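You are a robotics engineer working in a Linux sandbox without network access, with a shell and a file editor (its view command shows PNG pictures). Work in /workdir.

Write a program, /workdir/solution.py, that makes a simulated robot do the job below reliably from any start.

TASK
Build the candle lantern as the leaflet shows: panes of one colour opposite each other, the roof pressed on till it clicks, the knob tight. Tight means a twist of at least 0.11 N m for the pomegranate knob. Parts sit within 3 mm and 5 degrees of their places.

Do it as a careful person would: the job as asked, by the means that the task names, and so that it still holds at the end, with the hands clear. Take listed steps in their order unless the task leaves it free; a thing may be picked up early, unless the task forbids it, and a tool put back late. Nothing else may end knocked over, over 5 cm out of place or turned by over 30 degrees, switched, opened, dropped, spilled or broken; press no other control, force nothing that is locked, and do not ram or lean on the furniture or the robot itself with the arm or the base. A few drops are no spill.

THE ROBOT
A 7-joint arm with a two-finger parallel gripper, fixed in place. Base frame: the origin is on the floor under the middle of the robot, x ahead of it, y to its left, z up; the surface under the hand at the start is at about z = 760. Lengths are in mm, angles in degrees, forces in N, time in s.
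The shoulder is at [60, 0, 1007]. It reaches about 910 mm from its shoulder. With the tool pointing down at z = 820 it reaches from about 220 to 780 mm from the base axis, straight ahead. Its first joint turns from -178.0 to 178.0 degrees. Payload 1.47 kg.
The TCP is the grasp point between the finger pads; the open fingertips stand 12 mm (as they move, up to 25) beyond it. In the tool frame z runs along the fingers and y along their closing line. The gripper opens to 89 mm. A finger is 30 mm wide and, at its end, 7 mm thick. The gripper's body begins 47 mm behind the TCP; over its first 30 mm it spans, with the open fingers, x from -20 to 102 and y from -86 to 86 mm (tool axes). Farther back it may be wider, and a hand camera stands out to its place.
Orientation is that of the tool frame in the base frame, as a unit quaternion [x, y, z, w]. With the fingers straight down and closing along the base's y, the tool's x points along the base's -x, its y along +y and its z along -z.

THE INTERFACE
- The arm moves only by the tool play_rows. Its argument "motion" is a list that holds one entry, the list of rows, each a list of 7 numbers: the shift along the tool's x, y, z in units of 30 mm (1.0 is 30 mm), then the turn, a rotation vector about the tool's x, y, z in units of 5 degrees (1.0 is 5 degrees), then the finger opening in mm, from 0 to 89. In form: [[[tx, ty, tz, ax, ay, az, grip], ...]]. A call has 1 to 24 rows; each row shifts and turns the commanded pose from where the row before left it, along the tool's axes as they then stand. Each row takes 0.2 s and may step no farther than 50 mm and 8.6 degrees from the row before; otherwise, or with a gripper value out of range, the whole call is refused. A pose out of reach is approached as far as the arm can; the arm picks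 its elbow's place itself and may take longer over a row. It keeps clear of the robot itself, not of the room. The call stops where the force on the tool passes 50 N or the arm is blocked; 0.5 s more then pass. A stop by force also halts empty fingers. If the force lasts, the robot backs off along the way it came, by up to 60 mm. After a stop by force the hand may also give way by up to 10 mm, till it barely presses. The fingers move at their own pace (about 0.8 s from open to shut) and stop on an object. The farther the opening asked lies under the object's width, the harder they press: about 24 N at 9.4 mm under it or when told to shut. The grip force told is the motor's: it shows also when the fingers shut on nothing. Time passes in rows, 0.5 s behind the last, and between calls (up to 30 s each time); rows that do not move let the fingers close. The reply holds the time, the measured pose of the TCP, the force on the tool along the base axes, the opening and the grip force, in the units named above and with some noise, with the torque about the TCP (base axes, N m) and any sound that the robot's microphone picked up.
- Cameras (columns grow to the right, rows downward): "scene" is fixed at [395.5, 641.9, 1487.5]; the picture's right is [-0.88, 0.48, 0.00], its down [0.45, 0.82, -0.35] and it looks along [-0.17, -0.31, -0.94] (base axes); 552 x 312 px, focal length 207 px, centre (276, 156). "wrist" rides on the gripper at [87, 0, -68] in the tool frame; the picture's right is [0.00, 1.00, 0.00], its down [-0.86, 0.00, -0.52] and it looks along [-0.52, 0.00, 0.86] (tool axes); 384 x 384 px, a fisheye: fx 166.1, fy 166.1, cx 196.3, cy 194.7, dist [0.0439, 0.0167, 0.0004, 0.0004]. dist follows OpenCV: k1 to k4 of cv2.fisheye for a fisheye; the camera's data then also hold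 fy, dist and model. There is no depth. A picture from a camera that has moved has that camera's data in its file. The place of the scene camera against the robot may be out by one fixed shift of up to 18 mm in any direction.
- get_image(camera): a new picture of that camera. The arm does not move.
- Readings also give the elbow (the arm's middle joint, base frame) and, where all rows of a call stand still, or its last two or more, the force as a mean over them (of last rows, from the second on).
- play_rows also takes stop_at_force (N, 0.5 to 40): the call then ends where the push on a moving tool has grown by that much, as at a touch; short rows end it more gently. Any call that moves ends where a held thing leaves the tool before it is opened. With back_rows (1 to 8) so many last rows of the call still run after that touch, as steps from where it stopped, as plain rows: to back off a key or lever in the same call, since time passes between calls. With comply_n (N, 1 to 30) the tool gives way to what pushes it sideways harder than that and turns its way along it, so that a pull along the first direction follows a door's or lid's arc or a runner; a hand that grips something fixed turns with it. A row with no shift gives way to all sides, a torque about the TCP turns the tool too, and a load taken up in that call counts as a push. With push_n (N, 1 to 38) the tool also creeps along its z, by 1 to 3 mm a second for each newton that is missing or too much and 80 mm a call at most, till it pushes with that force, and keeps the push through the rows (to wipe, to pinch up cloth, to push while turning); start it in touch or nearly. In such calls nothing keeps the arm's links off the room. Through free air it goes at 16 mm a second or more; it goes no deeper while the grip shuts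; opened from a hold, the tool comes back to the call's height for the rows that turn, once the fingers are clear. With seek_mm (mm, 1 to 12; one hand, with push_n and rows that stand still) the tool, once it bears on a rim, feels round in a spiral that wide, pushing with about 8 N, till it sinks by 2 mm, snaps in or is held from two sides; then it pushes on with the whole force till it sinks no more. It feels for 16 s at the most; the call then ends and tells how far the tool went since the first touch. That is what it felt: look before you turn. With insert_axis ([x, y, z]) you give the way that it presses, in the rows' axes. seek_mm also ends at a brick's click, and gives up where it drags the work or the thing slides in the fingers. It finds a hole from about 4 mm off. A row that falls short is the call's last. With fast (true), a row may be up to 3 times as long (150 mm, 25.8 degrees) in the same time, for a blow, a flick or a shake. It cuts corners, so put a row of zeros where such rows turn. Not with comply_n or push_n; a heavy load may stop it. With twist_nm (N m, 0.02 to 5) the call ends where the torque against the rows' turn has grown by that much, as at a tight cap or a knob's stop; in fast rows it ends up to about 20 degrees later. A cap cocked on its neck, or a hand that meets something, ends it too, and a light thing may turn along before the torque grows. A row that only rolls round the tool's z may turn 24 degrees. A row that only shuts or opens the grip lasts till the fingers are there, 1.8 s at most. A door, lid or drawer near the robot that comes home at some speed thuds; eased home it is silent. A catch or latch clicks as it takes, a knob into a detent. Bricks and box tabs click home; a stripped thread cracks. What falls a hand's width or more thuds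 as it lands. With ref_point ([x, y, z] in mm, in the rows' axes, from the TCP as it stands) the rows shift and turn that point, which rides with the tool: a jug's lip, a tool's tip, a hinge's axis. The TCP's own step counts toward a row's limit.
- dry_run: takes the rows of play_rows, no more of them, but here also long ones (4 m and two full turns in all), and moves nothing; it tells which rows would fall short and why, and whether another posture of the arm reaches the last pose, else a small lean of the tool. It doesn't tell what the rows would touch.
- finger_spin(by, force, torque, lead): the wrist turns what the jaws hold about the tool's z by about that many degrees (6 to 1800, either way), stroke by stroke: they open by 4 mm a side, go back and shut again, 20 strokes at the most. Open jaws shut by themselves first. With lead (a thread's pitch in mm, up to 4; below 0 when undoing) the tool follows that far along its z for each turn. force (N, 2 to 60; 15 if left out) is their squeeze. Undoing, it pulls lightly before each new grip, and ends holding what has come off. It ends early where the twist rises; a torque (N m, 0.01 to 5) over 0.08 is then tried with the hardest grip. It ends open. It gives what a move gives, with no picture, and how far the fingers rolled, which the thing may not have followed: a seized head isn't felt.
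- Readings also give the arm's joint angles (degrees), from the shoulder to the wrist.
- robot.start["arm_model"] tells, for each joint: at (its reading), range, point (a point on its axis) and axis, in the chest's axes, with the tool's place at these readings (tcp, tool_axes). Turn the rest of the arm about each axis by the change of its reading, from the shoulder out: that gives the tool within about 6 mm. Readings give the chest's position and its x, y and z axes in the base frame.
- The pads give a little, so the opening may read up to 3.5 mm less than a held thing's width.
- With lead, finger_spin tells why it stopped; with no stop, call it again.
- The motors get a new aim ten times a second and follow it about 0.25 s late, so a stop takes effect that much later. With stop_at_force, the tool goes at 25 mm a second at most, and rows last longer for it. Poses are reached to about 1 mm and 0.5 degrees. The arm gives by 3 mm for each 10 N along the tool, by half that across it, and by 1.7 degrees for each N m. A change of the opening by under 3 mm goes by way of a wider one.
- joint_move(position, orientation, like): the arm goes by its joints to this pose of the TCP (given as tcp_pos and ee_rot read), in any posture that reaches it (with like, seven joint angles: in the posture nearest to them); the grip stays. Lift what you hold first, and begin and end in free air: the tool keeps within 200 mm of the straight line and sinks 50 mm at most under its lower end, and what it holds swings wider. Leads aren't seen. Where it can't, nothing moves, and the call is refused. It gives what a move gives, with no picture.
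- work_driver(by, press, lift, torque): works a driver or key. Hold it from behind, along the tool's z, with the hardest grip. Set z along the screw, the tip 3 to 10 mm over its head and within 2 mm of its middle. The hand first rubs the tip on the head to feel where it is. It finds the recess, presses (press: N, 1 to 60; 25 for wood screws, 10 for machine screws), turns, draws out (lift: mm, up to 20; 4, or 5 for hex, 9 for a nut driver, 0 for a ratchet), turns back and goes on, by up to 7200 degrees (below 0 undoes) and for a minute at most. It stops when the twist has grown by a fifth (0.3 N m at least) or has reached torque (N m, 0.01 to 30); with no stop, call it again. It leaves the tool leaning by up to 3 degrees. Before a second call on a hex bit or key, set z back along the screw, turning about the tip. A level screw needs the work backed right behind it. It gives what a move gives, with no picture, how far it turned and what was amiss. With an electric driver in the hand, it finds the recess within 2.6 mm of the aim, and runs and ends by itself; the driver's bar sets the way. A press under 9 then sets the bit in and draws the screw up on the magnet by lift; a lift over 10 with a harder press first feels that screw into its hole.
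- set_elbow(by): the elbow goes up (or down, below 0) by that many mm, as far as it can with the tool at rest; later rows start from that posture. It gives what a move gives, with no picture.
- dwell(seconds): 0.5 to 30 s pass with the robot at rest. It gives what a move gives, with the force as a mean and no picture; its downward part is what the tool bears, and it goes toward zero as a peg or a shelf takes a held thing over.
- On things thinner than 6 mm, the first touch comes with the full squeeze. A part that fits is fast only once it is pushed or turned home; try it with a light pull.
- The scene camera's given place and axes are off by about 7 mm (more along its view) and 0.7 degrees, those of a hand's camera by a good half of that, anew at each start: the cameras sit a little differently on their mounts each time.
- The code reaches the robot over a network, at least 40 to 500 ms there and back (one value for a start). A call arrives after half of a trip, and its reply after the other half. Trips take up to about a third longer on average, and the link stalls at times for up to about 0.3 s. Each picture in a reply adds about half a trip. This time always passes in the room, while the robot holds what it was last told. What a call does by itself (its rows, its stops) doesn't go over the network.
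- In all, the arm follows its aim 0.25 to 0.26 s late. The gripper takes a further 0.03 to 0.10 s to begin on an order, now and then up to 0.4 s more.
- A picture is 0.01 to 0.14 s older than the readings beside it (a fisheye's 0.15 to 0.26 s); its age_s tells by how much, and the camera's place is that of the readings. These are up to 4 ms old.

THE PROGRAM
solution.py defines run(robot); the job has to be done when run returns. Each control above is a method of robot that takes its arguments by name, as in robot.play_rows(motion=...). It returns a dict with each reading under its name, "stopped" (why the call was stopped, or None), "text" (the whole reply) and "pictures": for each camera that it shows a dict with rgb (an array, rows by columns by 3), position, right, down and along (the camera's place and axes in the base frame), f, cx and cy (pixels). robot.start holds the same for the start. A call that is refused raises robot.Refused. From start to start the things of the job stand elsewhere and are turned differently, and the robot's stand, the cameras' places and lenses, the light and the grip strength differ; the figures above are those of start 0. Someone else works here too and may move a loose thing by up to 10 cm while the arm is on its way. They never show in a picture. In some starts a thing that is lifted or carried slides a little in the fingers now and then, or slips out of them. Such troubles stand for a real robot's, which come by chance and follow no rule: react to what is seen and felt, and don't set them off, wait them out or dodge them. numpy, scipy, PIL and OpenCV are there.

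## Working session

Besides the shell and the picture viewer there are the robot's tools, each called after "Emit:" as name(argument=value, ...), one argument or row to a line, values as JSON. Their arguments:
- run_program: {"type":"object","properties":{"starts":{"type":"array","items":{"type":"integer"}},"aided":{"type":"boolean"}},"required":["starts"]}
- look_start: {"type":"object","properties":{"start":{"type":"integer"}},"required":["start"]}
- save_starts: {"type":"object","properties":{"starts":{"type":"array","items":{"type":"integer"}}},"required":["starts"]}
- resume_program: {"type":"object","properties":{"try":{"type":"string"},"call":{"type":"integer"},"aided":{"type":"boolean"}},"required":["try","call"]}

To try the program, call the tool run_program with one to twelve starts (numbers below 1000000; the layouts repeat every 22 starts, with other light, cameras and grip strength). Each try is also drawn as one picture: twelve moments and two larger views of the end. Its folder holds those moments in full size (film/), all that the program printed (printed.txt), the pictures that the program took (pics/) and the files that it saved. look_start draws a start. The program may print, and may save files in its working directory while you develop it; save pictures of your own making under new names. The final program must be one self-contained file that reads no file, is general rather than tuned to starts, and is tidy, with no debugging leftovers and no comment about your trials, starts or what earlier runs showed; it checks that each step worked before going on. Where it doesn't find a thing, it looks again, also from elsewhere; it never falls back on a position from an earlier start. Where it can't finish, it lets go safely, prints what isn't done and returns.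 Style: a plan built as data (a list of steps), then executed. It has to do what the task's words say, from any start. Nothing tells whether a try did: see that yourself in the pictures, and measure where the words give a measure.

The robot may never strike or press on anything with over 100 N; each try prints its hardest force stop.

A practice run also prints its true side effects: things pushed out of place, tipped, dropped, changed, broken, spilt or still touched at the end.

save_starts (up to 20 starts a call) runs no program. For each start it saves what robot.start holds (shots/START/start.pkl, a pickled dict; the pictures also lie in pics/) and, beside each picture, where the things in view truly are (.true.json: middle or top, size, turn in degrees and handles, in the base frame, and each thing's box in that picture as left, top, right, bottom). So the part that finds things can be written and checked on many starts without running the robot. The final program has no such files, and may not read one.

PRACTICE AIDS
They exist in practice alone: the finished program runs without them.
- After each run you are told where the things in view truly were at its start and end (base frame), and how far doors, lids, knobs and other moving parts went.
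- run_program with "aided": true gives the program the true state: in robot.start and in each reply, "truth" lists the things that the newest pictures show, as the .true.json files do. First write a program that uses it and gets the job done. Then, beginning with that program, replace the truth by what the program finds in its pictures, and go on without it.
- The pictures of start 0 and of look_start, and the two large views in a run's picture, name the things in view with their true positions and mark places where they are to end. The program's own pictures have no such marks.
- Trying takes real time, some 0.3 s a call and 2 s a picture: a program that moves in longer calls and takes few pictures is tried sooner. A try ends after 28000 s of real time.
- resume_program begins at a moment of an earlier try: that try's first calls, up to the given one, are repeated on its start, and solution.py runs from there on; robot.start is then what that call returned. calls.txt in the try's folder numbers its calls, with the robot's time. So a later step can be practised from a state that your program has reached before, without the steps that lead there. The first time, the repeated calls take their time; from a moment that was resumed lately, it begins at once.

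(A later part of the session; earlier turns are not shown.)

```bash
cd /workdir && wc -l dev/src/*.py dev/wrap.py && cat dev/build.sh && cat dev/src/a_geom.py
```

```text
  232 dev/src/a_geom.py
  317 dev/src/b_vision.py
  138 dev/src/c_arm.py
   86 dev/src/d_plan.py
  501 dev/src/e_job.py
   66 dev/wrap.py
 1340 total
#!/bin/bash
cd /workdir; cat dev/src/*.py > solution.py
[ "$1" = clean ] || cat dev/wrap.py >> solution.py
python3 -c "import solution" && python3 -m pyflakes solution.py 2>/dev/null | head; wc -l solution.py
"""Builds the candle lantern: candle, red panes, green panes, roof, knob.

Parts are found by matching their shapes against pictures of the wrist camera,
whose mount is first calibrated on the lantern's frame. Poses are 4x4 matrices
in the base frame; lengths are in mm, angles in degrees, forces in N.
"""
from collections import namedtuple
from functools import cached_property, lru_cache
from itertools import product

import cv2
import numpy as np
from scipy.ndimage import gaussian_filter1d, map_coordinates, maximum_filter
from scipy.spatial import ConvexHull
from scipy.spatial.transform import Rotation


class Trouble(Exception):
    """A step did not go as it should."""


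class Missing(Trouble):
    """A thing was not found, wherever it was looked for."""


# ---------------------------------------------------------------- geometry

def shift(x=0.0, y=0.0, z=0.0):
    pose = np.eye(4)
    pose[:3, 3] = x, y, z
    return pose


def turn(x=0.0, y=0.0, z=0.0):
    """The pose that turns by this rotation vector."""
    pose = np.eye(4)
    pose[:3, :3] = cv2.Rodrigues(np.radians(np.array([x, y, z], float)))[0]
    return pose


def inverse(pose):
    return np.linalg.inv(pose)


def place(pose):
    return pose[:3, 3]


def apply(pose, points):
    return np.asarray(points, float) @ pose[:3, :3].T + place(pose)


def rotation_vector(pose):
    return Rotation.from_matrix(pose[:3, :3]).as_rotvec(degrees=True)


def turned_about(point, vector):
    return shift(*point) @ turn(*vector) @ shift(*-np.asarray(point, float))


def wrap(angle, period=360.0):
    return (angle + period / 2) % period - period / 2


def bearing(vector):
    return np.degrees(np.arctan2(vector[1], vector[0]))


def tilt(pose):
    return np.degrees(np.arccos(np.clip(pose[2, 2], -1, 1)))


def apart(a, b):
    """The level distance between two points."""
    return np.hypot(a[0] - b[0], a[1] - b[1])


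def box(x, y, z):
    return np.array(list(product(x, y, z)), float)


def square_stack(*layers):
    """The corners of centred squares, each given as (half side, height)."""
    return np.vstack([box((-h, h), (-h, h), (z,)) for h, z in layers])


def round_stack(*layers):
    """Points on centred circles, each given as (radius, height)."""
    a = np.radians(np.arange(0, 360, 15))
    return np.vstack([np.c_[r * np.cos(a), r * np.sin(a), np.full(len(a), z)] for r, z in layers])


def four_times(points):
    return [apply(turn(z=a), points) for a in (0, 90, 180, 270)]


# ------------------------------------------------------------------ shapes

class Shape:
    """A rigid body as coloured convex solids."""

    def __init__(self, *solids):
        self.colours = [colour for colour, _ in solids]
        self.solids = [points for _, points in solids]
        self.points = np.vstack(self.solids)
        self.starts = np.cumsum([0] + [len(s) for s in self.solids])
        self.centres = np.array([s.mean(0) for s in self.solids])
        self.faces = [np.unique(ConvexHull(s).equations.round(5), axis=0) for s in self.solids]

    @cached_property
    def skin(self):
        """Points about 5 mm apart all over the surface."""
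        clouds = [self.points]
        for solid, faces in zip(self.solids, self.faces):
            grid = box(*[np.linspace(a, b, int((b - a) / 5) + 2) for a, b in zip(solid.min(0), solid.max(0))])
            clouds.append(grid[abs((grid @ faces[:, :3].T + faces[:, 3]).max(1) + 1.5) < 2])
        return np.vstack(clouds)


class Part(Shape):
    """A shape that is looked for, with z up from the middle of its foot.

    A disc of radius `core` round its middle shows its main colour. `rests` lists the
    ways it can lie: each a slant, with the turns about the vertical that are worth trying.
    `slack` is how far its height and its slant may differ from these."""

    def __init__(self, colour, middle, core, rests, slack, *solids):
        super().__init__(*solids)
        self.colour, self.core, self.rests, self.slack = colour, core, rests, slack
        self.middle = np.array([0.0, 0.0, middle])


class Thing(namedtuple("Thing", "shape pose")):
    """A shape at a pose."""

    @property
    def middle(self):
        return apply(self.pose, self.shape.middle)

    @property
    def points(self):
        return apply(self.pose, self.shape.points)

    def moved(self, motion):
        return Thing(self.shape, motion @ self.pose)

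    def gap(self, points):
        """How near these points come to the thing."""
        local = apply(inverse(self.pose), points).T
        return min((f[:, :3] @ local + f[:, 3:]).max(0).min(initial=np.inf) for f in self.shape.faces)

    def depths(self, eye, rays):
        """For each solid, how far from the eye these rays enter it."""
        eye, rays = apply(inverse(self.pose), eye), rays @ self.pose[:3, :3]
        for faces in self.shape.faces:
            slope = rays @ faces[:, :3].T + 1e-12
            crossing = -(faces[:, :3] @ eye + faces[:, 3]) / slope
            enter, leave = np.where(slope < 0, crossing, 0).max(-1), np.where(slope > 0, crossing, np.inf).min(-1)
            yield np.where(enter < leave, enter, np.inf)


TABLE_Z = 760.0
SHOULDER = np.array([60.0, 0.0, 1007.0])
NEAREST, FARTHEST = 230.0, 840.0
BOARD_HEIGHT, HOLDER_HEIGHT = 9.0, 18.0
FRAME_FLOOR, RING_TOP, POST_TOP, GROOVE_OFFSET = 14.0, 23.0, 119.0, 47.0
PANE_WIDTH, PANE_THICKNESS, PANE_HEIGHT = 84.0, 3.0, 104.0
CANDLE_WIDTH, CANDLE_HEIGHT = 40.0, 52.0
ROOF_LIP, CHIMNEY_FOOT, CHIMNEY_TOP, STUD_TOP, CHIMNEY_WIDTH = 9.0, 40.0, 59.3, 66.0, 36.0
KNOB_WIDTH, KNOB_WAIST = 30.0, 20.5

ROUND, SQUARE, OBLONG, ANY_WAY = [0], range(0, 90, 15), range(0, 180, 12), range(0, 360, 20)

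FRAME = Part(
    "dark", FRAME_FLOOR, 60, [(0, SQUARE)], (1, 0.05),
    ("dark", square_stack((62.7, 6.5), (62.7, 11.7))),
    *[("dark", p) for p in four_times(box((37.9, 51.1), (42.9, 51.1), (11.7, POST_TOP)))],
    *[("dark", p) for p in four_times(box((42.9, 51.1), (37.9, 51.1), (11.7, POST_TOP)))],
    ("brass", round_stack((25, RING_TOP - 1), (25, RING_TOP))),
    ("dark", round_stack((21.3, RING_TOP), (21.3, RING_TOP + 0.1))))
ROOF = Part(
    "dark", 25, 50, [(0, SQUARE), (129, ANY_WAY)], (5, 4),
    ("dark", square_stack((60.2, 8.7), (60.2, 11.1), (18, CHIMNEY_FOOT))),
    ("dark", square_stack((17.8, CHIMNEY_FOOT), (17.8, CHIMNEY_TOP))),
    ("dark", square_stack((42, 0), (42, ROOF_LIP))),
    ("brass", round_stack((4, CHIMNEY_TOP), (4, STUD_TOP))))
CANDLE = Part(
    "red", CANDLE_HEIGHT / 2, 16, [(0, ROUND), (90, ANY_WAY)], (5, 8),
    ("green", round_stack((20, 0), (20, 11))),
    (None, round_stack((20, 11), (20, 17))),
    ("red", round_stack((20, 17), (20, CANDLE_HEIGHT))))
KNOB = Part(
    "brass", KNOB_WAIST, 12, [(0, ROUND), (73, ANY_WAY)], (5, 1),
    ("brass", round_stack((8, 0), (8, 10))),
    ("brass", round_stack((8, 9.5), (12, 13), (14, 16.5), (15, KNOB_WAIST), (14.4, 24.5), (12.2, 30), (4, 34.4))),
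    ("brass", round_stack((4, 34.4), (6, 40))))
GLASS = box((-PANE_WIDTH / 2, PANE_WIDTH / 2), (-PANE_THICKNESS / 2, PANE_THICKNESS / 2), (0, PANE_HEIGHT))
RED_PANE, GREEN_PANE = (
    Part(colour, PANE_HEIGHT / 2, 35, [(90, OBLONG)], (8, 8), (colour, GLASS)) for colour in ("red", "green"))
BOARD = Part("blue", 8, 130, [(0, OBLONG)], (1, 0.05), ("blue", box((-100, 100), (-130, 130), (7, BOARD_HEIGHT))))
SLOTS = [shift(0, y, BOARD_HEIGHT) for y in (-87, -29, 29, 87)]
HOLDERS = Part(
    None, 18, 130, [], None,
    *[(None, apply(slot, box((-45, 45), (-8, 8), (0, HOLDER_HEIGHT)))) for slot in SLOTS])
RACK = Part(
    "blue", 8, 130, [(0, OBLONG)], (1, 0.05), ("blue", BOARD.points),
    *[(None, holder) for holder in HOLDERS.solids], *[(None, apply(slot, GLASS)) for slot in SLOTS])

FULL_OPENING = 89.0


def fingertip(opening):
    """How far the fingertips stand beyond the TCP: they swing on links 55 mm long."""
    return np.sqrt(55 ** 2 - (opening / 2 - 9) ** 2) - 30.5


@lru_cache(None)
def hand(opening, with_wrist=True):
    """The fingers, their links and the palm in the tool frame, and the camera and wrist behind them."""
    tip, inner = fingertip(opening), opening / 2
    boxes = [((-21, 21), (-58, 58), (-75, -46))]
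    for outer, z in ((7, (tip - 17, tip)), (13, (tip - 40, tip - 17)),
                     (22, (tip - 54, tip - 38)), (43, (-75, tip - 54))):
        boxes += [((-15, 15), (inner, inner + outer), z), ((-15, 15), (-inner - outer, -inner), z)]
    if with_wrist:
        boxes += [((-32, 32), (-64, 64), (-100, -75)), ((-42, 42), (-64, 64), (-150, -100)),
                  ((-70, -40), (-28, 28), (-165, -100)), ((74, 108), (-14, 14), (-98, -60)),
                  ((40, 90), (-8, 8), (-135, -90)), ((-50, 50), (-50, 50), (-200, -150)),
                  ((-85, 85), (-85, 85), (-290, -200))]
    else:
        boxes += [((-200, 30), (-200, 200), (-300, -48))]
    return Shape(*[(None, box(*ranges)) for ranges in boxes])
```

```bash
cd /workdir && cat dev/src/b_vision.py
```

```text
# ------------------------------------------------------------------ vision

def ramp(value, low, high):
    return np.clip((value - low) / (high - low), 0, 1)


def camera_pose(data):
    u, _, v = np.linalg.svd(np.array([data["right"], data["down"], data["along"]], float).T)
    pose = shift(*data["position"])
    pose[:3, :3] = u @ v
    return pose


class Camera:
    """The wrist's fisheye: its lens, its told mount, the correction of that mount,
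    and the gain that makes the room's usual colour white."""

    def __init__(self, data, tool):
        self.focal = np.array([data["f"], data["fy"]], float)
        self.centre = np.array([data["cx"], data["cy"]], float)
        self.distortion = np.array(data["dist"], float)
        self.mount = inverse(tool) @ camera_pose(data)
        self.correction = np.eye(4)
        self.gain = np.ones(3)
        rows, columns = data["rgb"].shape[:2]
        pixels = np.dstack(np.meshgrid(np.arange(columns), np.arange(rows))).astype(float)
        self.pixel_rays = self.rays(pixels).astype(np.float32)
        self.rim = np.linalg.norm(pixels - self.centre, axis=2) > 0.5 * columns

    def learn_mount(self, pictures):
        """Tells the mount from the readings' own offset: the one turns with the tool, the other does not."""
        sums = np.vstack([np.c_[p.reading[:3, :3], np.eye(3)] for p in pictures] + [0.3 * np.eye(6)[3:]])
        offsets = np.concatenate([place(p.told) - place(p.reading) for p in pictures] + [np.zeros(3)])
        turns = [rotation_vector(inverse(p.reading) @ p.told) for p in pictures]
        self.mount = shift(*np.linalg.lstsq(sums, offsets, rcond=None)[0][:3]) @ turn(*np.mean(turns, axis=0))

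    def balance(self, pictures):
        colours = np.vstack([p.rgb[p.open > 0] for p in pictures]) + 1.0
        total = colours.sum(1, keepdims=True)
        self.gain = 1 / (np.median(colours / total, axis=0) * np.median(total))

    def _stretch(self, angle):
        return 1 + np.polyval([*self.distortion[::-1], 0], angle ** 2)

    def pixels(self, points):
        off = np.hypot(points[..., 0], points[..., 1]) + 1e-9
        angle = np.arctan2(off, points[..., 2])
        return points[..., :2] * (angle * self._stretch(angle) / off)[..., None] * self.focal + self.centre

    def rays(self, pixels):
        flat = (pixels - self.centre) / self.focal
        off = np.linalg.norm(flat, axis=-1, keepdims=True) + 1e-9
        angle = off
        for _ in range(12):
            angle = off / self._stretch(angle)
        return np.concatenate([flat * np.sin(angle) / off, np.cos(angle)], axis=-1)

    def blind(self, opening):
        """The pixels that show the hand itself, or nothing."""
        body = Thing(hand(round(opening), with_wrist=False), inverse(self.mount @ self.correction))
        hidden = np.min(list(body.depths(np.zeros(3), self.pixel_rays[::2, ::2])), axis=0) < np.inf
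        hidden = cv2.resize(hidden.astype(np.uint8), self.rim.shape[::-1], interpolation=cv2.INTER_NEAREST)
        return cv2.dilate(hidden | self.rim, np.ones((5, 5), np.uint8)) > 0


class Picture:
    """A wrist picture. For each colour, `match` tells how surely a pixel has it,
    and `signal` is a channel that falls off at the outline of a thing of that colour."""

    def __init__(self, camera, data, reading, opening):
        self.camera, self.reading = camera, reading
        self.told = camera_pose(data)
        self.rgb = data["rgb"]
        self.open = (~camera.blind(opening)).astype(np.float32)

    @cached_property
    def signal(self):
        r, g, b = np.moveaxis((self.rgb * self.camera.gain).astype(np.float32), 2, 0)
        return {"dark": -(r + g + b) / 3, "red": r - 2 * g + b, "green": 2 * g - r - b,
                "brass": g - b, "blue": b - r}

    @cached_property
    def match(self):
        light = -self.signal["dark"]
        magenta, yellow, cool = (self.signal[c] / (3 * light + 0.2) for c in ("red", "brass", "blue"))
        redder = -cool - yellow
        return {
            "dark": ramp(light, 0.9, 0.65) * ramp(cool, 0.02, 0.05) * ramp(abs(magenta), 0.08, 0.04)
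            * ramp(cool * light, 0.1, 0.07),
            "red": ramp(magenta, 0.08, 0.18) * ramp(redder, 0.0, 0.05),
            "green": ramp(-magenta, 0.05, 0.13) * ramp(-redder, 0.04, 0.08),
            "brass": ramp(yellow, 0.04, 0.1) * ramp(redder, -0.07, -0.04),
            "blue": ramp(cool, 0.08, 0.11) * ramp(abs(magenta), 0.08, 0.04)}

    @property
    def tool(self):
        return self.told @ inverse(self.camera.mount)

    @property
    def pose(self):
        return self.told @ self.camera.correction

    def pixels(self, points):
        pose = self.pose
        return self.camera.pixels((points - place(pose)) @ pose[:3, :3])

    def rays(self, pixels):
        return self.camera.rays(pixels) @ self.pose[:3, :3].T

    def sample(self, image, pixels):
        return map_coordinates(image, [pixels[..., 1], pixels[..., 0]], order=1)

    def overlap(self, thing, others=()):
        """How well the colours within and around a thing's silhouette agree with it
        (1 at best), and the weight that this judgement deserves."""
        shape, eye = thing.shape, place(self.told)
        pixels = self.pixels(thing.points)
        low = np.clip(pixels.min(0) - 4, 0, None).astype(int)
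        high = np.minimum(pixels.max(0) + 5, self.open.shape[::-1]).astype(int)
        if (high - low < 3).any():
            return 0.0, 0.0
        layers = []
        for owner in (thing, *others):
            corners = ((self.pixels(owner.points) - low) * 16).astype(np.int32)
            distances = np.linalg.norm(apply(owner.pose, owner.shape.centres) - eye, axis=1)
            for i, colour in enumerate(owner.shape.colours):
                label = 1 + shape.colours.index(colour) if owner is thing else 255
                layers.append((distances[i], label, corners[owner.shape.starts[i]:owner.shape.starts[i + 1]]))
        window = np.s_[low[1]:high[1], low[0]:high[0]]
        seen = self.open[window]
        labels = np.zeros(seen.shape, np.uint8)
        for _, label, corners in sorted(layers, key=lambda layer: -layer[0]):
            cv2.fillConvexPoly(labels, cv2.convexHull(corners), label, shift=4)
        agreement, weight = 0.0, 1e-6
        for colour in set(shape.colours) - {None}:
            inside = (labels == 1 + shape.colours.index(colour)) * seen
            area = inside.sum()
            if area > 0:
                agreement += (inside * self.match[colour][window]).sum() / np.sqrt(area)
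                weight += np.sqrt(area)
        own = ((labels > 0) & (labels < 255)).astype(np.uint8)
        halo = cv2.dilate(own, np.ones((5, 5), np.uint8)) * (labels == 0) * seen
        spill = (halo * self.match[shape.colour][window]).sum() / (halo.sum() + 1)
        return agreement / weight - 0.5 * spill, weight

    def outline(self, thing, others=()):
        """For each solid of a thing, its colour and points along its visible outline: their
        places in the thing's frame, their pixels and their outward directions in the picture."""
        eye = place(self.pose)
        ahead = (thing.middle - eye) / np.linalg.norm(thing.middle - eye)
        across = np.cross(ahead, self.pose[:3, 1])
        axes = np.array([across, np.cross(ahead, across), ahead]).T
        for index, (colour, solid) in enumerate(zip(thing.shape.colours, thing.shape.solids)):
            local = (apply(thing.pose, solid) - eye) @ axes
            if colour is None or local[:, 2].min() < 5:
                continue
            order = cv2.convexHull((local[:, :2] / local[:, 2:]).astype(np.float32), returnPoints=False)[:, 0]
            corners = solid[np.r_[order, order[0]]]
            steps = np.linalg.norm(np.diff(self.pixels(apply(thing.pose, corners)), axis=0), axis=1)
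            run = np.r_[0, np.cumsum(steps)]
            marks = np.arange(1.0, max(run[-1], 2), 2.0)
            points, beside = (np.array([np.interp(m, run, c) for c in corners.T]).T for m in (marks, marks + 0.05))
            pixels = self.pixels(apply(thing.pose, points))
            along = self.pixels(apply(thing.pose, beside)) - pixels
            outward = along[:, ::-1] * (1, -1) / (np.linalg.norm(along, axis=1, keepdims=True) + 1e-12)
            outward *= np.sign(np.sum((pixels - pixels.mean(0)) * outward))
            probes = pixels + outward * np.array([-1.5, 0.4, 1.7, 3.0])[:, None, None]
            keep = (self.sample(self.open, probes) > 0.99).all(0)
            rays, distance = self.rays(probes[1:]), np.linalg.norm(apply(thing.pose, points) - eye, axis=1)
            for owner in (thing, *others):
                for i, depth in enumerate(owner.depths(eye, rays)):
                    if owner is not thing or i != index:
                        keep &= (depth >= (np.inf if owner.shape.colours[i] == colour else distance - 1)).all(0)
            yield colour, points[keep], pixels[keep], outward[keep]

    def edges(self, thing, reach, others=()):
        """Looks up to `reach` pixels to either side of a thing's outline for its true edge.
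        Returns the outline's points and outward directions, the edge's pixels and where one was found."""
        results = [(np.zeros((0, 3)), np.zeros((0, 2)), np.zeros((0, 2)), np.zeros(0, bool))]
        offsets = np.arange(-reach - 1.5, reach + 1.51, 0.25)
        for colour, points, pixels, outward in self.outline(thing, others):
            profile = self.sample(self.signal[colour], pixels[:, None] + outward[:, None] * offsets[:, None])
            fall = -4 * gaussian_filter1d(profile, 2.5, axis=1, order=1, mode="nearest")
            before, here, after = fall[:, 4:-6], fall[:, 5:-5], fall[:, 6:-4]
            merit = here * (here >= before) * (here > after) * np.exp(-0.5 * (offsets[5:-5] / (reach + 0.5)) ** 2)
            best = np.arange(len(points)), merit.argmax(1)
            curve = np.minimum(before[best] - 2 * here[best] + after[best], -1e-6)
            offset = offsets[5:-5][best[1]] + np.clip(0.125 * (before[best] - after[best]) / curve, -0.25, 0.25)
            results.append((points, outward, pixels + outward * offset[:, None], (merit[best] > 0) & (here[best] > 0.04)))
        return [np.concatenate(column) for column in zip(*results)]


def likeness(thing, pictures, others=()):
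    scores, weights = np.array([p.overlap(thing, others) for p in pictures]).T
    return scores @ weights / (weights.sum() + 3)


def nudged(thing, step, axes):
    """The thing shifted along and turned about these axes, round its middle."""
    return thing.moved(shift(*axes @ step[:3]) @ turned_about(thing.middle, axes @ step[3:]))


def climb(thing, pictures, steps, others=(), rounds=3):
    """Moves a thing in ever finer steps for as long as its likeness grows."""
    best = likeness(thing, pictures, others)
    moves = [sign * row for row in np.diag(np.array(steps, float)) if row.any() for sign in (1, -1)]
    for scale in 0.5 ** np.arange(rounds):
        for _ in range(6):
            before = best
            for move in moves:
                trial = nudged(thing, scale * move, np.eye(3))
                score = likeness(trial, pictures, others)
                if score > best + 1e-3:
                    thing, best = trial, score
            if best == before:
                break
    return best, thing


def colour_spots(pictures, colour, height, radius, around, within, count):
    """The places near a point where most of a level disc at this height shows the colour."""
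    cell = max(3.0, radius / 6)
    ticks = np.arange(-within - 2 * radius, within + 2 * radius, cell)
    x, y = np.meshgrid(around[0] + ticks, around[1] + ticks)
    grid = np.dstack([x, y, np.full(x.shape, height)])
    votes, weights = 0.0, 0.02
    for picture in pictures:
        pixels, eye = picture.pixels(grid), place(picture.pose)
        weight = picture.sample(picture.open, pixels) * ((eye[2] - height) / np.linalg.norm(grid - eye, axis=2)) ** 4
        votes, weights = votes + weight * picture.sample(picture.match[colour], pixels), weights + weight
    share, around_it = (cv2.GaussianBlur(votes / weights, (0, 0), k * radius / cell) for k in (0.55, 1.2))
    share -= 0.6 * around_it
    distance = apart((x, y), SHOULDER)
    allowed = (apart((x, y), around) < within) & (distance > NEAREST) & (distance < FARTHEST)
    peaks = np.argwhere((share == maximum_filter(share, int(radius / cell) + 2)) & (share > 0.08) & allowed)
    return [grid[i, j] for i, j in sorted(peaks, key=lambda ij: -share[tuple(ij)])[:count]]


def fit(thing, pictures, spread, others=(), axes=np.eye(3), mount_spread=None):
    """Lays a thing's outline onto the edges in the pictures. `spread` tells how far it may be off,
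    along and about the axes; with `mount_spread` the camera's mount is corrected as well.
    Returns the share of its outline that then lies on an edge, and the thing."""
    camera = pictures[0].camera
    distance = min(np.linalg.norm(thing.middle - place(p.told)) for p in pictures)
    widest = np.clip(1.5 * max(spread[:3]) * camera.focal[0] / distance, 3, 12)
    stiffness = 1 / (np.r_[spread, np.zeros(6) if mount_spread is None else mount_spread, 0.3] + 1e-5) ** 2
    gone = np.zeros(13)
    for reach in np.geomspace(widest, 1.5, 4 if widest < 6 else 6):
        found = [p.edges(thing, reach, others) for p in pictures]
        for _ in range(3):
            rows, misses = [], []
            for picture, (points, outward, pixels, seen) in zip(pictures, found):
                points, eye = apply(thing.pose, points), picture.pose
                model = picture.pixels(points)
                slope = np.array([((picture.pixels(points + d) - model) * outward).sum(1) / 0.01
                                  for d in 0.01 * np.eye(3)]).T
                rows.append(np.hstack([
                    slope @ axes, np.radians(np.cross(points - thing.middle, slope)) @ axes,
                    -slope @ eye[:3, :3], -np.radians(np.cross(points - place(eye), slope)) @ eye[:3, :3],
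                    np.ones((len(points), 1))]))
                misses.append(np.where(seen, ((model - pixels) * outward).sum(1) + gone[12], 1e3))
            jacobian, miss = np.vstack(rows), np.concatenate(misses)
            weighted = jacobian.T * (1 + (4 * miss / reach) ** 2) ** -2 / 0.5 ** 2
            step = -np.linalg.solve(weighted @ jacobian + np.diag(stiffness), weighted @ miss + stiffness * gone)
            gone += step
            thing = nudged(thing, step[:6], axes)
            if mount_spread is not None:
                camera.correction = camera.correction @ shift(*step[6:9]) @ turn(*step[9:12])
    return np.sum(abs(miss) < 0.8) / (len(miss) + 5), thing


def search(shape, pictures, around, within, others=(), count=8):
    """Things of this shape that rest near a point, each with its merit (1 at best), best first."""
    found = []
    for spot in colour_spots(pictures, shape.colour, TABLE_Z + shape.middle[2], shape.core, around, within, count):
        for slant, yaws in shape.rests:
            rest = turn(x=slant) @ shift(*-shape.middle)
            rest = shift(*spot[:2], TABLE_Z + 2 - apply(rest, shape.points)[:, 2].min()) @ rest
            guesses = [Thing(shape, turned_about(spot, (0, 0, yaw)) @ rest) for yaw in yaws]
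            best = np.argmax([likeness(guess, pictures, others) for guess in guesses])
            found += [settle(guesses[i], pictures, others) for i in {best, (best + len(yaws) // 2) % len(yaws)}]
    return sorted(found, key=lambda entry: -entry[0])


def settle(guess, pictures, others=(), nimble=True):
    """Fits a guess by colour (if it may be far off), then by the edges in the clearest pictures.
    Returns its merit, and it."""
    shape, thing = guess.shape, guess
    step, (rise, slant) = (shape.core / 4, shape.slack) if nimble else (2, (3, 2))
    if nimble:
        _, thing = climb(thing, pictures, (step, step, min(rise, 4), 0, 0, 10), others)
        if shape.colour != "dark" and slant > 1:
            _, thing = climb(thing, pictures, (2, 2, 2, slant, slant, 4), others)
    share, thing = fit(thing, clearest(thing, pictures), (step, step, rise, slant, slant, 8), others)
    return (share + likeness(thing, pictures, others)) / 2, thing


def settle_upright(guess, pictures, others):
    """Fits a pane that stands in a slot: it can shift and turn, and sway a little."""
    _, pane = climb(guess, pictures, (4, 4, 0, 0, 0, 3), others)
    share, pane = fit(pane, clearest(pane, pictures), (4, 4, 0.5, 1.5, 0.1, 3), others, axes=pane.pose[:3, :3])
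    return (share + likeness(pane, pictures, others)) / 2, pane


def clearest(thing, pictures):
    return sorted(pictures, key=lambda picture: -picture.overlap(thing)[1])[:2]


def distinct(found):
    """The best of these finds at each place, best first."""
    kept = []
    for merit, thing in sorted(found, key=lambda entry: -entry[0]):
        if all(apart(thing.middle, other.middle) > 30 for _, other in kept):
            kept.append((merit, thing))
    return kept
```

```bash
cd /workdir && cat dev/src/c_arm.py dev/src/d_plan.py
```

```text
# --------------------------------------------------------------------- arm

DOWN = turn(x=180)
FULL_STRETCH, FULL_ROLL = 640.0, 150.0


def stretch(tool):
    """How far the arm has to stretch, from shoulder to wrist, for this pose of the tool."""
    wrist = apply(tool, (0, 0, -247)) - SHOULDER
    along = wrist @ tool[:3, 2]
    return np.hypot(along, np.sqrt(max(wrist @ wrist - along ** 2, 0)) - 76)


def tool_pose(radius, azimuth, height, roll=0.0, lean_aside=0.0, lean_out=0.0):
    """The tool in polar terms round the shoulder. With no roll its camera is on the far side."""
    return (shift(*SHOULDER[:2], height) @ turn(z=azimuth) @ shift(radius)
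            @ turn(lean_aside, -lean_out) @ turn(z=roll) @ DOWN)


def posture(tool):
    """The inverse of tool_pose."""
    azimuth = bearing(place(tool) - SHOULDER)
    local = turn(z=-azimuth) @ tool
    lean = np.array([local[1, 2], local[0, 2]])
    lean *= (180 - tilt(local)) / (np.linalg.norm(lean) + 1e-9)
    roll = bearing((turn(-lean[0], lean[1]) @ local)[:3, 0])
    return np.array([apart(place(tool), SHOULDER), azimuth, tool[2, 3], roll, *lean])


def within_reach(terms):
    """The pose for these polar terms, leaning outward as far as it takes to reach it."""
    terms = np.array(terms, float)
    while stretch(tool_pose(*terms)) > FULL_STRETCH + 2 and terms[5] < 60:
        terms[5] += 1
    return tool_pose(*terms)


def between(start, goal, step, degrees=7.0):
    """Evenly spaced poses on the straight way from one pose to another."""
    way, spin = place(goal) - place(start), rotation_vector(inverse(start) @ goal)
    count = int(max(np.linalg.norm(way) / step, np.linalg.norm(spin) / degrees)) + 1
    return [shift(*share * way) @ start @ turn(*share * spin) for share in np.arange(1, count + 1) / count]


class Arm:
    """Moves the tool to poses in the base frame, and notices when a held thing is lost."""

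    def __init__(self, robot):
        self.robot = robot
        self.bias = np.zeros(3)
        self.held_width = None
        self.sounds = []
        self.note(robot.start)
        self.opening = min(self.width, FULL_OPENING)
        self.aim = self.pose

    @property
    def pose(self):
        return shift(*self.bias) @ self.reading

    def note(self, reply):
        self.reading = shift(*reply["tcp_pos"])
        self.reading[:3, :3] = Rotation.from_quat(reply["ee_rot"]).as_matrix()
        self.width, self.roll = reply["gripper_width"], -reply["joint angles"][6]
        if reply.get("heard"):
            self.sounds.append(str(reply["heard"]))
        if self.held_width and self.width < self.held_width - min(8, self.held_width / 2):
            self.held_width, self.aim = None, self.pose
            raise Trouble("the part slipped out of the fingers")
        return reply

    def agree_with(self, picture):
        """Takes the tool to be where the camera says, so that seeing and moving share one frame."""
        change = place(picture.tool) - place(self.pose)
        self.bias, self.aim = self.bias + change, shift(*change) @ self.aim

    def rows(self, poses):
        steps = [inverse(a) @ b for a, b in zip([self.aim, *poses], poses)]
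        return [np.r_[place(step) / 30, rotation_vector(step) / 5, self.opening].tolist() for step in steps]

    def can_follow(self, poses):
        return "fall short" not in self.robot.dry_run(motion=[self.rows(poses)])["text"]

    def play(self, poses, **options):
        """Plays one row for each pose. Returns why the tool was stopped, if it was."""
        for first in range(0, len(poses), 24):
            batch = poses[first:first + 24]
            reply = self.note(self.robot.play_rows(motion=[self.rows(batch)], **options))
            if reply["stopped"] or "push_n" in options or "out of reach" in reply["text"]:
                self.aim = self.pose
                if "out of reach" in reply["text"]:
                    raise Trouble("the arm could not reach that far")
                return reply["stopped"]
            self.aim = batch[-1]
        return None

    def move(self, *waypoints, step=35.0, rest=0):
        """Moves through free air, and then rests for so many rows."""
        poses = [pose for a, b in zip((self.aim, *waypoints), waypoints) for pose in between(a, b, step)]
        if self.play(poses + [poses[-1]] * rest):
            raise Trouble("the hand met something on its way")
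        miss = place(self.pose) - place(self.aim)
        self.aim = shift(*0.5 * miss) @ self.aim @ turn(*0.5 * rotation_vector(inverse(self.aim) @ self.pose))

    def steady(self, goal, tolerance):
        """Moves to a pose, and corrects until the tool is there."""
        for _ in range(6):
            self.move(goal, step=20, rest=2)
            askew = np.linalg.norm(rotation_vector(inverse(goal) @ self.pose))
            if apart(place(goal), place(self.pose)) < tolerance and askew < 0.6 * tolerance:
                break

    def feel(self, goal, force, step=4.0):
        """Moves slowly toward a pose. Returns whether a touch ended the move."""
        return bool(self.play(between(self.aim, goal, step, degrees=2), stop_at_force=force))

    def press(self, force, rows=8):
        self.play([self.aim] * rows, push_n=force)

    def open(self, opening):
        self.held_width, self.opening = None, opening
        self.play([self.aim])

    def grip(self, width):
        """Shuts the fingers on something of this width."""
        self.open(0.0)
        if abs(self.width - width) > min(4.5, 0.6 * width):
            raise Trouble(f"the fingers closed to {self.width:.0f} mm instead of {width:.0f} mm")
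        self.held_width = self.width

    def spin(self, torque, lead):
        """Screws on what the fingers hold. Returns whether the twist rose to the torque."""
        self.held_width = None
        reply = self.note(self.robot.finger_spin(by=1800, force=15, torque=torque, lead=lead))
        self.aim, self.opening = self.pose, self.width
        return "twist" in (reply["stopped"] or "")


# ------------------------------------------------------------------- grips

APPROACH = 45.0
Grip = namedtuple("Grip", "cost pose width opening")


def grip_at(height, depth, width, opening, slant=0.0, aside=0.0, along=0.0, across=0.0, cost=0.0):
    """A grip in a part's frame. The fingers close along its y axis, turned by `across`, round the point
    (`along`, 0, `height`). They slant from its z axis, and their tips reach `depth` beyond that point."""
    pose = shift(along, 0, height) @ turn(z=across) @ turn(y=slant) @ DOWN @ shift(aside, 0, depth - fingertip(width))
    return Grip(cost, pose, width, opening)


def approach(tool, distance):
    """The tool drawn back from a grip: as nearly upward as the gap between its fingers allows."""
    up = np.array([0, 0, 1]) - tool[2, 1] * tool[:3, 1]
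    near = min(distance, APPROACH)
    return shift(z=distance - near) @ shift(*near * up / np.linalg.norm(up)) @ tool


def strain(tool):
    """What it costs the arm to hold the tool so, and to lift it a little."""
    lean = 180 - tilt(tool)
    if lean > 66 or max(stretch(tool), stretch(shift(z=30) @ tool)) > FULL_STRETCH:
        return np.inf
    roll = posture(tool)[3]
    return (roll / 100) ** 2 + (lean / 30) ** 2 if abs(roll) < FULL_ROLL else np.inf


class Room:
    """The free space between the things on the table."""

    def __init__(self, things, boards):
        self.things, self.boards = (
            np.vstack([np.zeros((0, 3))] + [apply(t.pose, t.shape.skin) for t in group]) for group in (things, boards))

    def crowding(self, tool, opening):
        """What it costs that the hand passes close to things on its way down to this pose."""
        shapes = hand(opening), hand(max(opening - 24, 0))
        things, boards = (p[apart(p.T, place(tool)) < 230] for p in (self.things, self.boards))
        for body in (Thing(shape, tool) for shape in shapes):
            if min(body.points[:, 2].min() - TABLE_Z, body.gap(boards)) < 1.5:
                return np.inf
        gap = np.inf
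        for distance in (0, 15, 30, 45, 70, 100, 130):
            gap = min(gap, Thing(shapes[0], approach(tool, distance)).gap(things))
            if gap < 1:
                return np.inf
        return (max(12 - gap, 0) / 5) ** 2

    def easiest(self, poses, grip, opening, limit):
        """Of a part's poses, the one at which a grip costs least (and under the limit), with that cost."""
        best = None
        for cost, i in sorted((strain(pose @ grip.pose), i) for i, pose in enumerate(poses)):
            if cost >= limit:
                break
            cost += self.crowding(poses[i] @ grip.pose, opening)
            if cost < limit:
                limit, best = cost, poses[i]
        return (np.inf if best is None else limit), best

    def transfers(self, sources, goals, grips):
        """Ways to take a part from one of its poses to one of the goals, as (source, grip, goal), best first."""
        ways, limit = [], 30.0
        for grip in sorted(grips, key=lambda g: g.cost):
            taking, source = self.easiest(sources, grip, grip.opening, limit - grip.cost)
            if source is not None:
                leaving, goal = self.easiest(goals, grip, parting(grip), limit - grip.cost - taking)
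                if goal is not None:
                    ways.append((grip.cost + taking + leaving, source, grip, goal))
                    limit = min(limit, ways[-1][0] + 1)
        return [way[1:] for way in sorted(ways, key=lambda way: way[0])]


def parting(grip):
    """The opening that lets a part go."""
    return min(grip.width + 12, FULL_OPENING)


def alike(pose, turns):
    """The poses that a part has when it is turned about its own axis; a round one starts with y level."""
    if len(turns) > 4 and tilt(pose) > 30:
        pose = pose @ turn(z=bearing(pose[2, :2]))
    return [pose @ turn(z=angle) for angle in turns]
```

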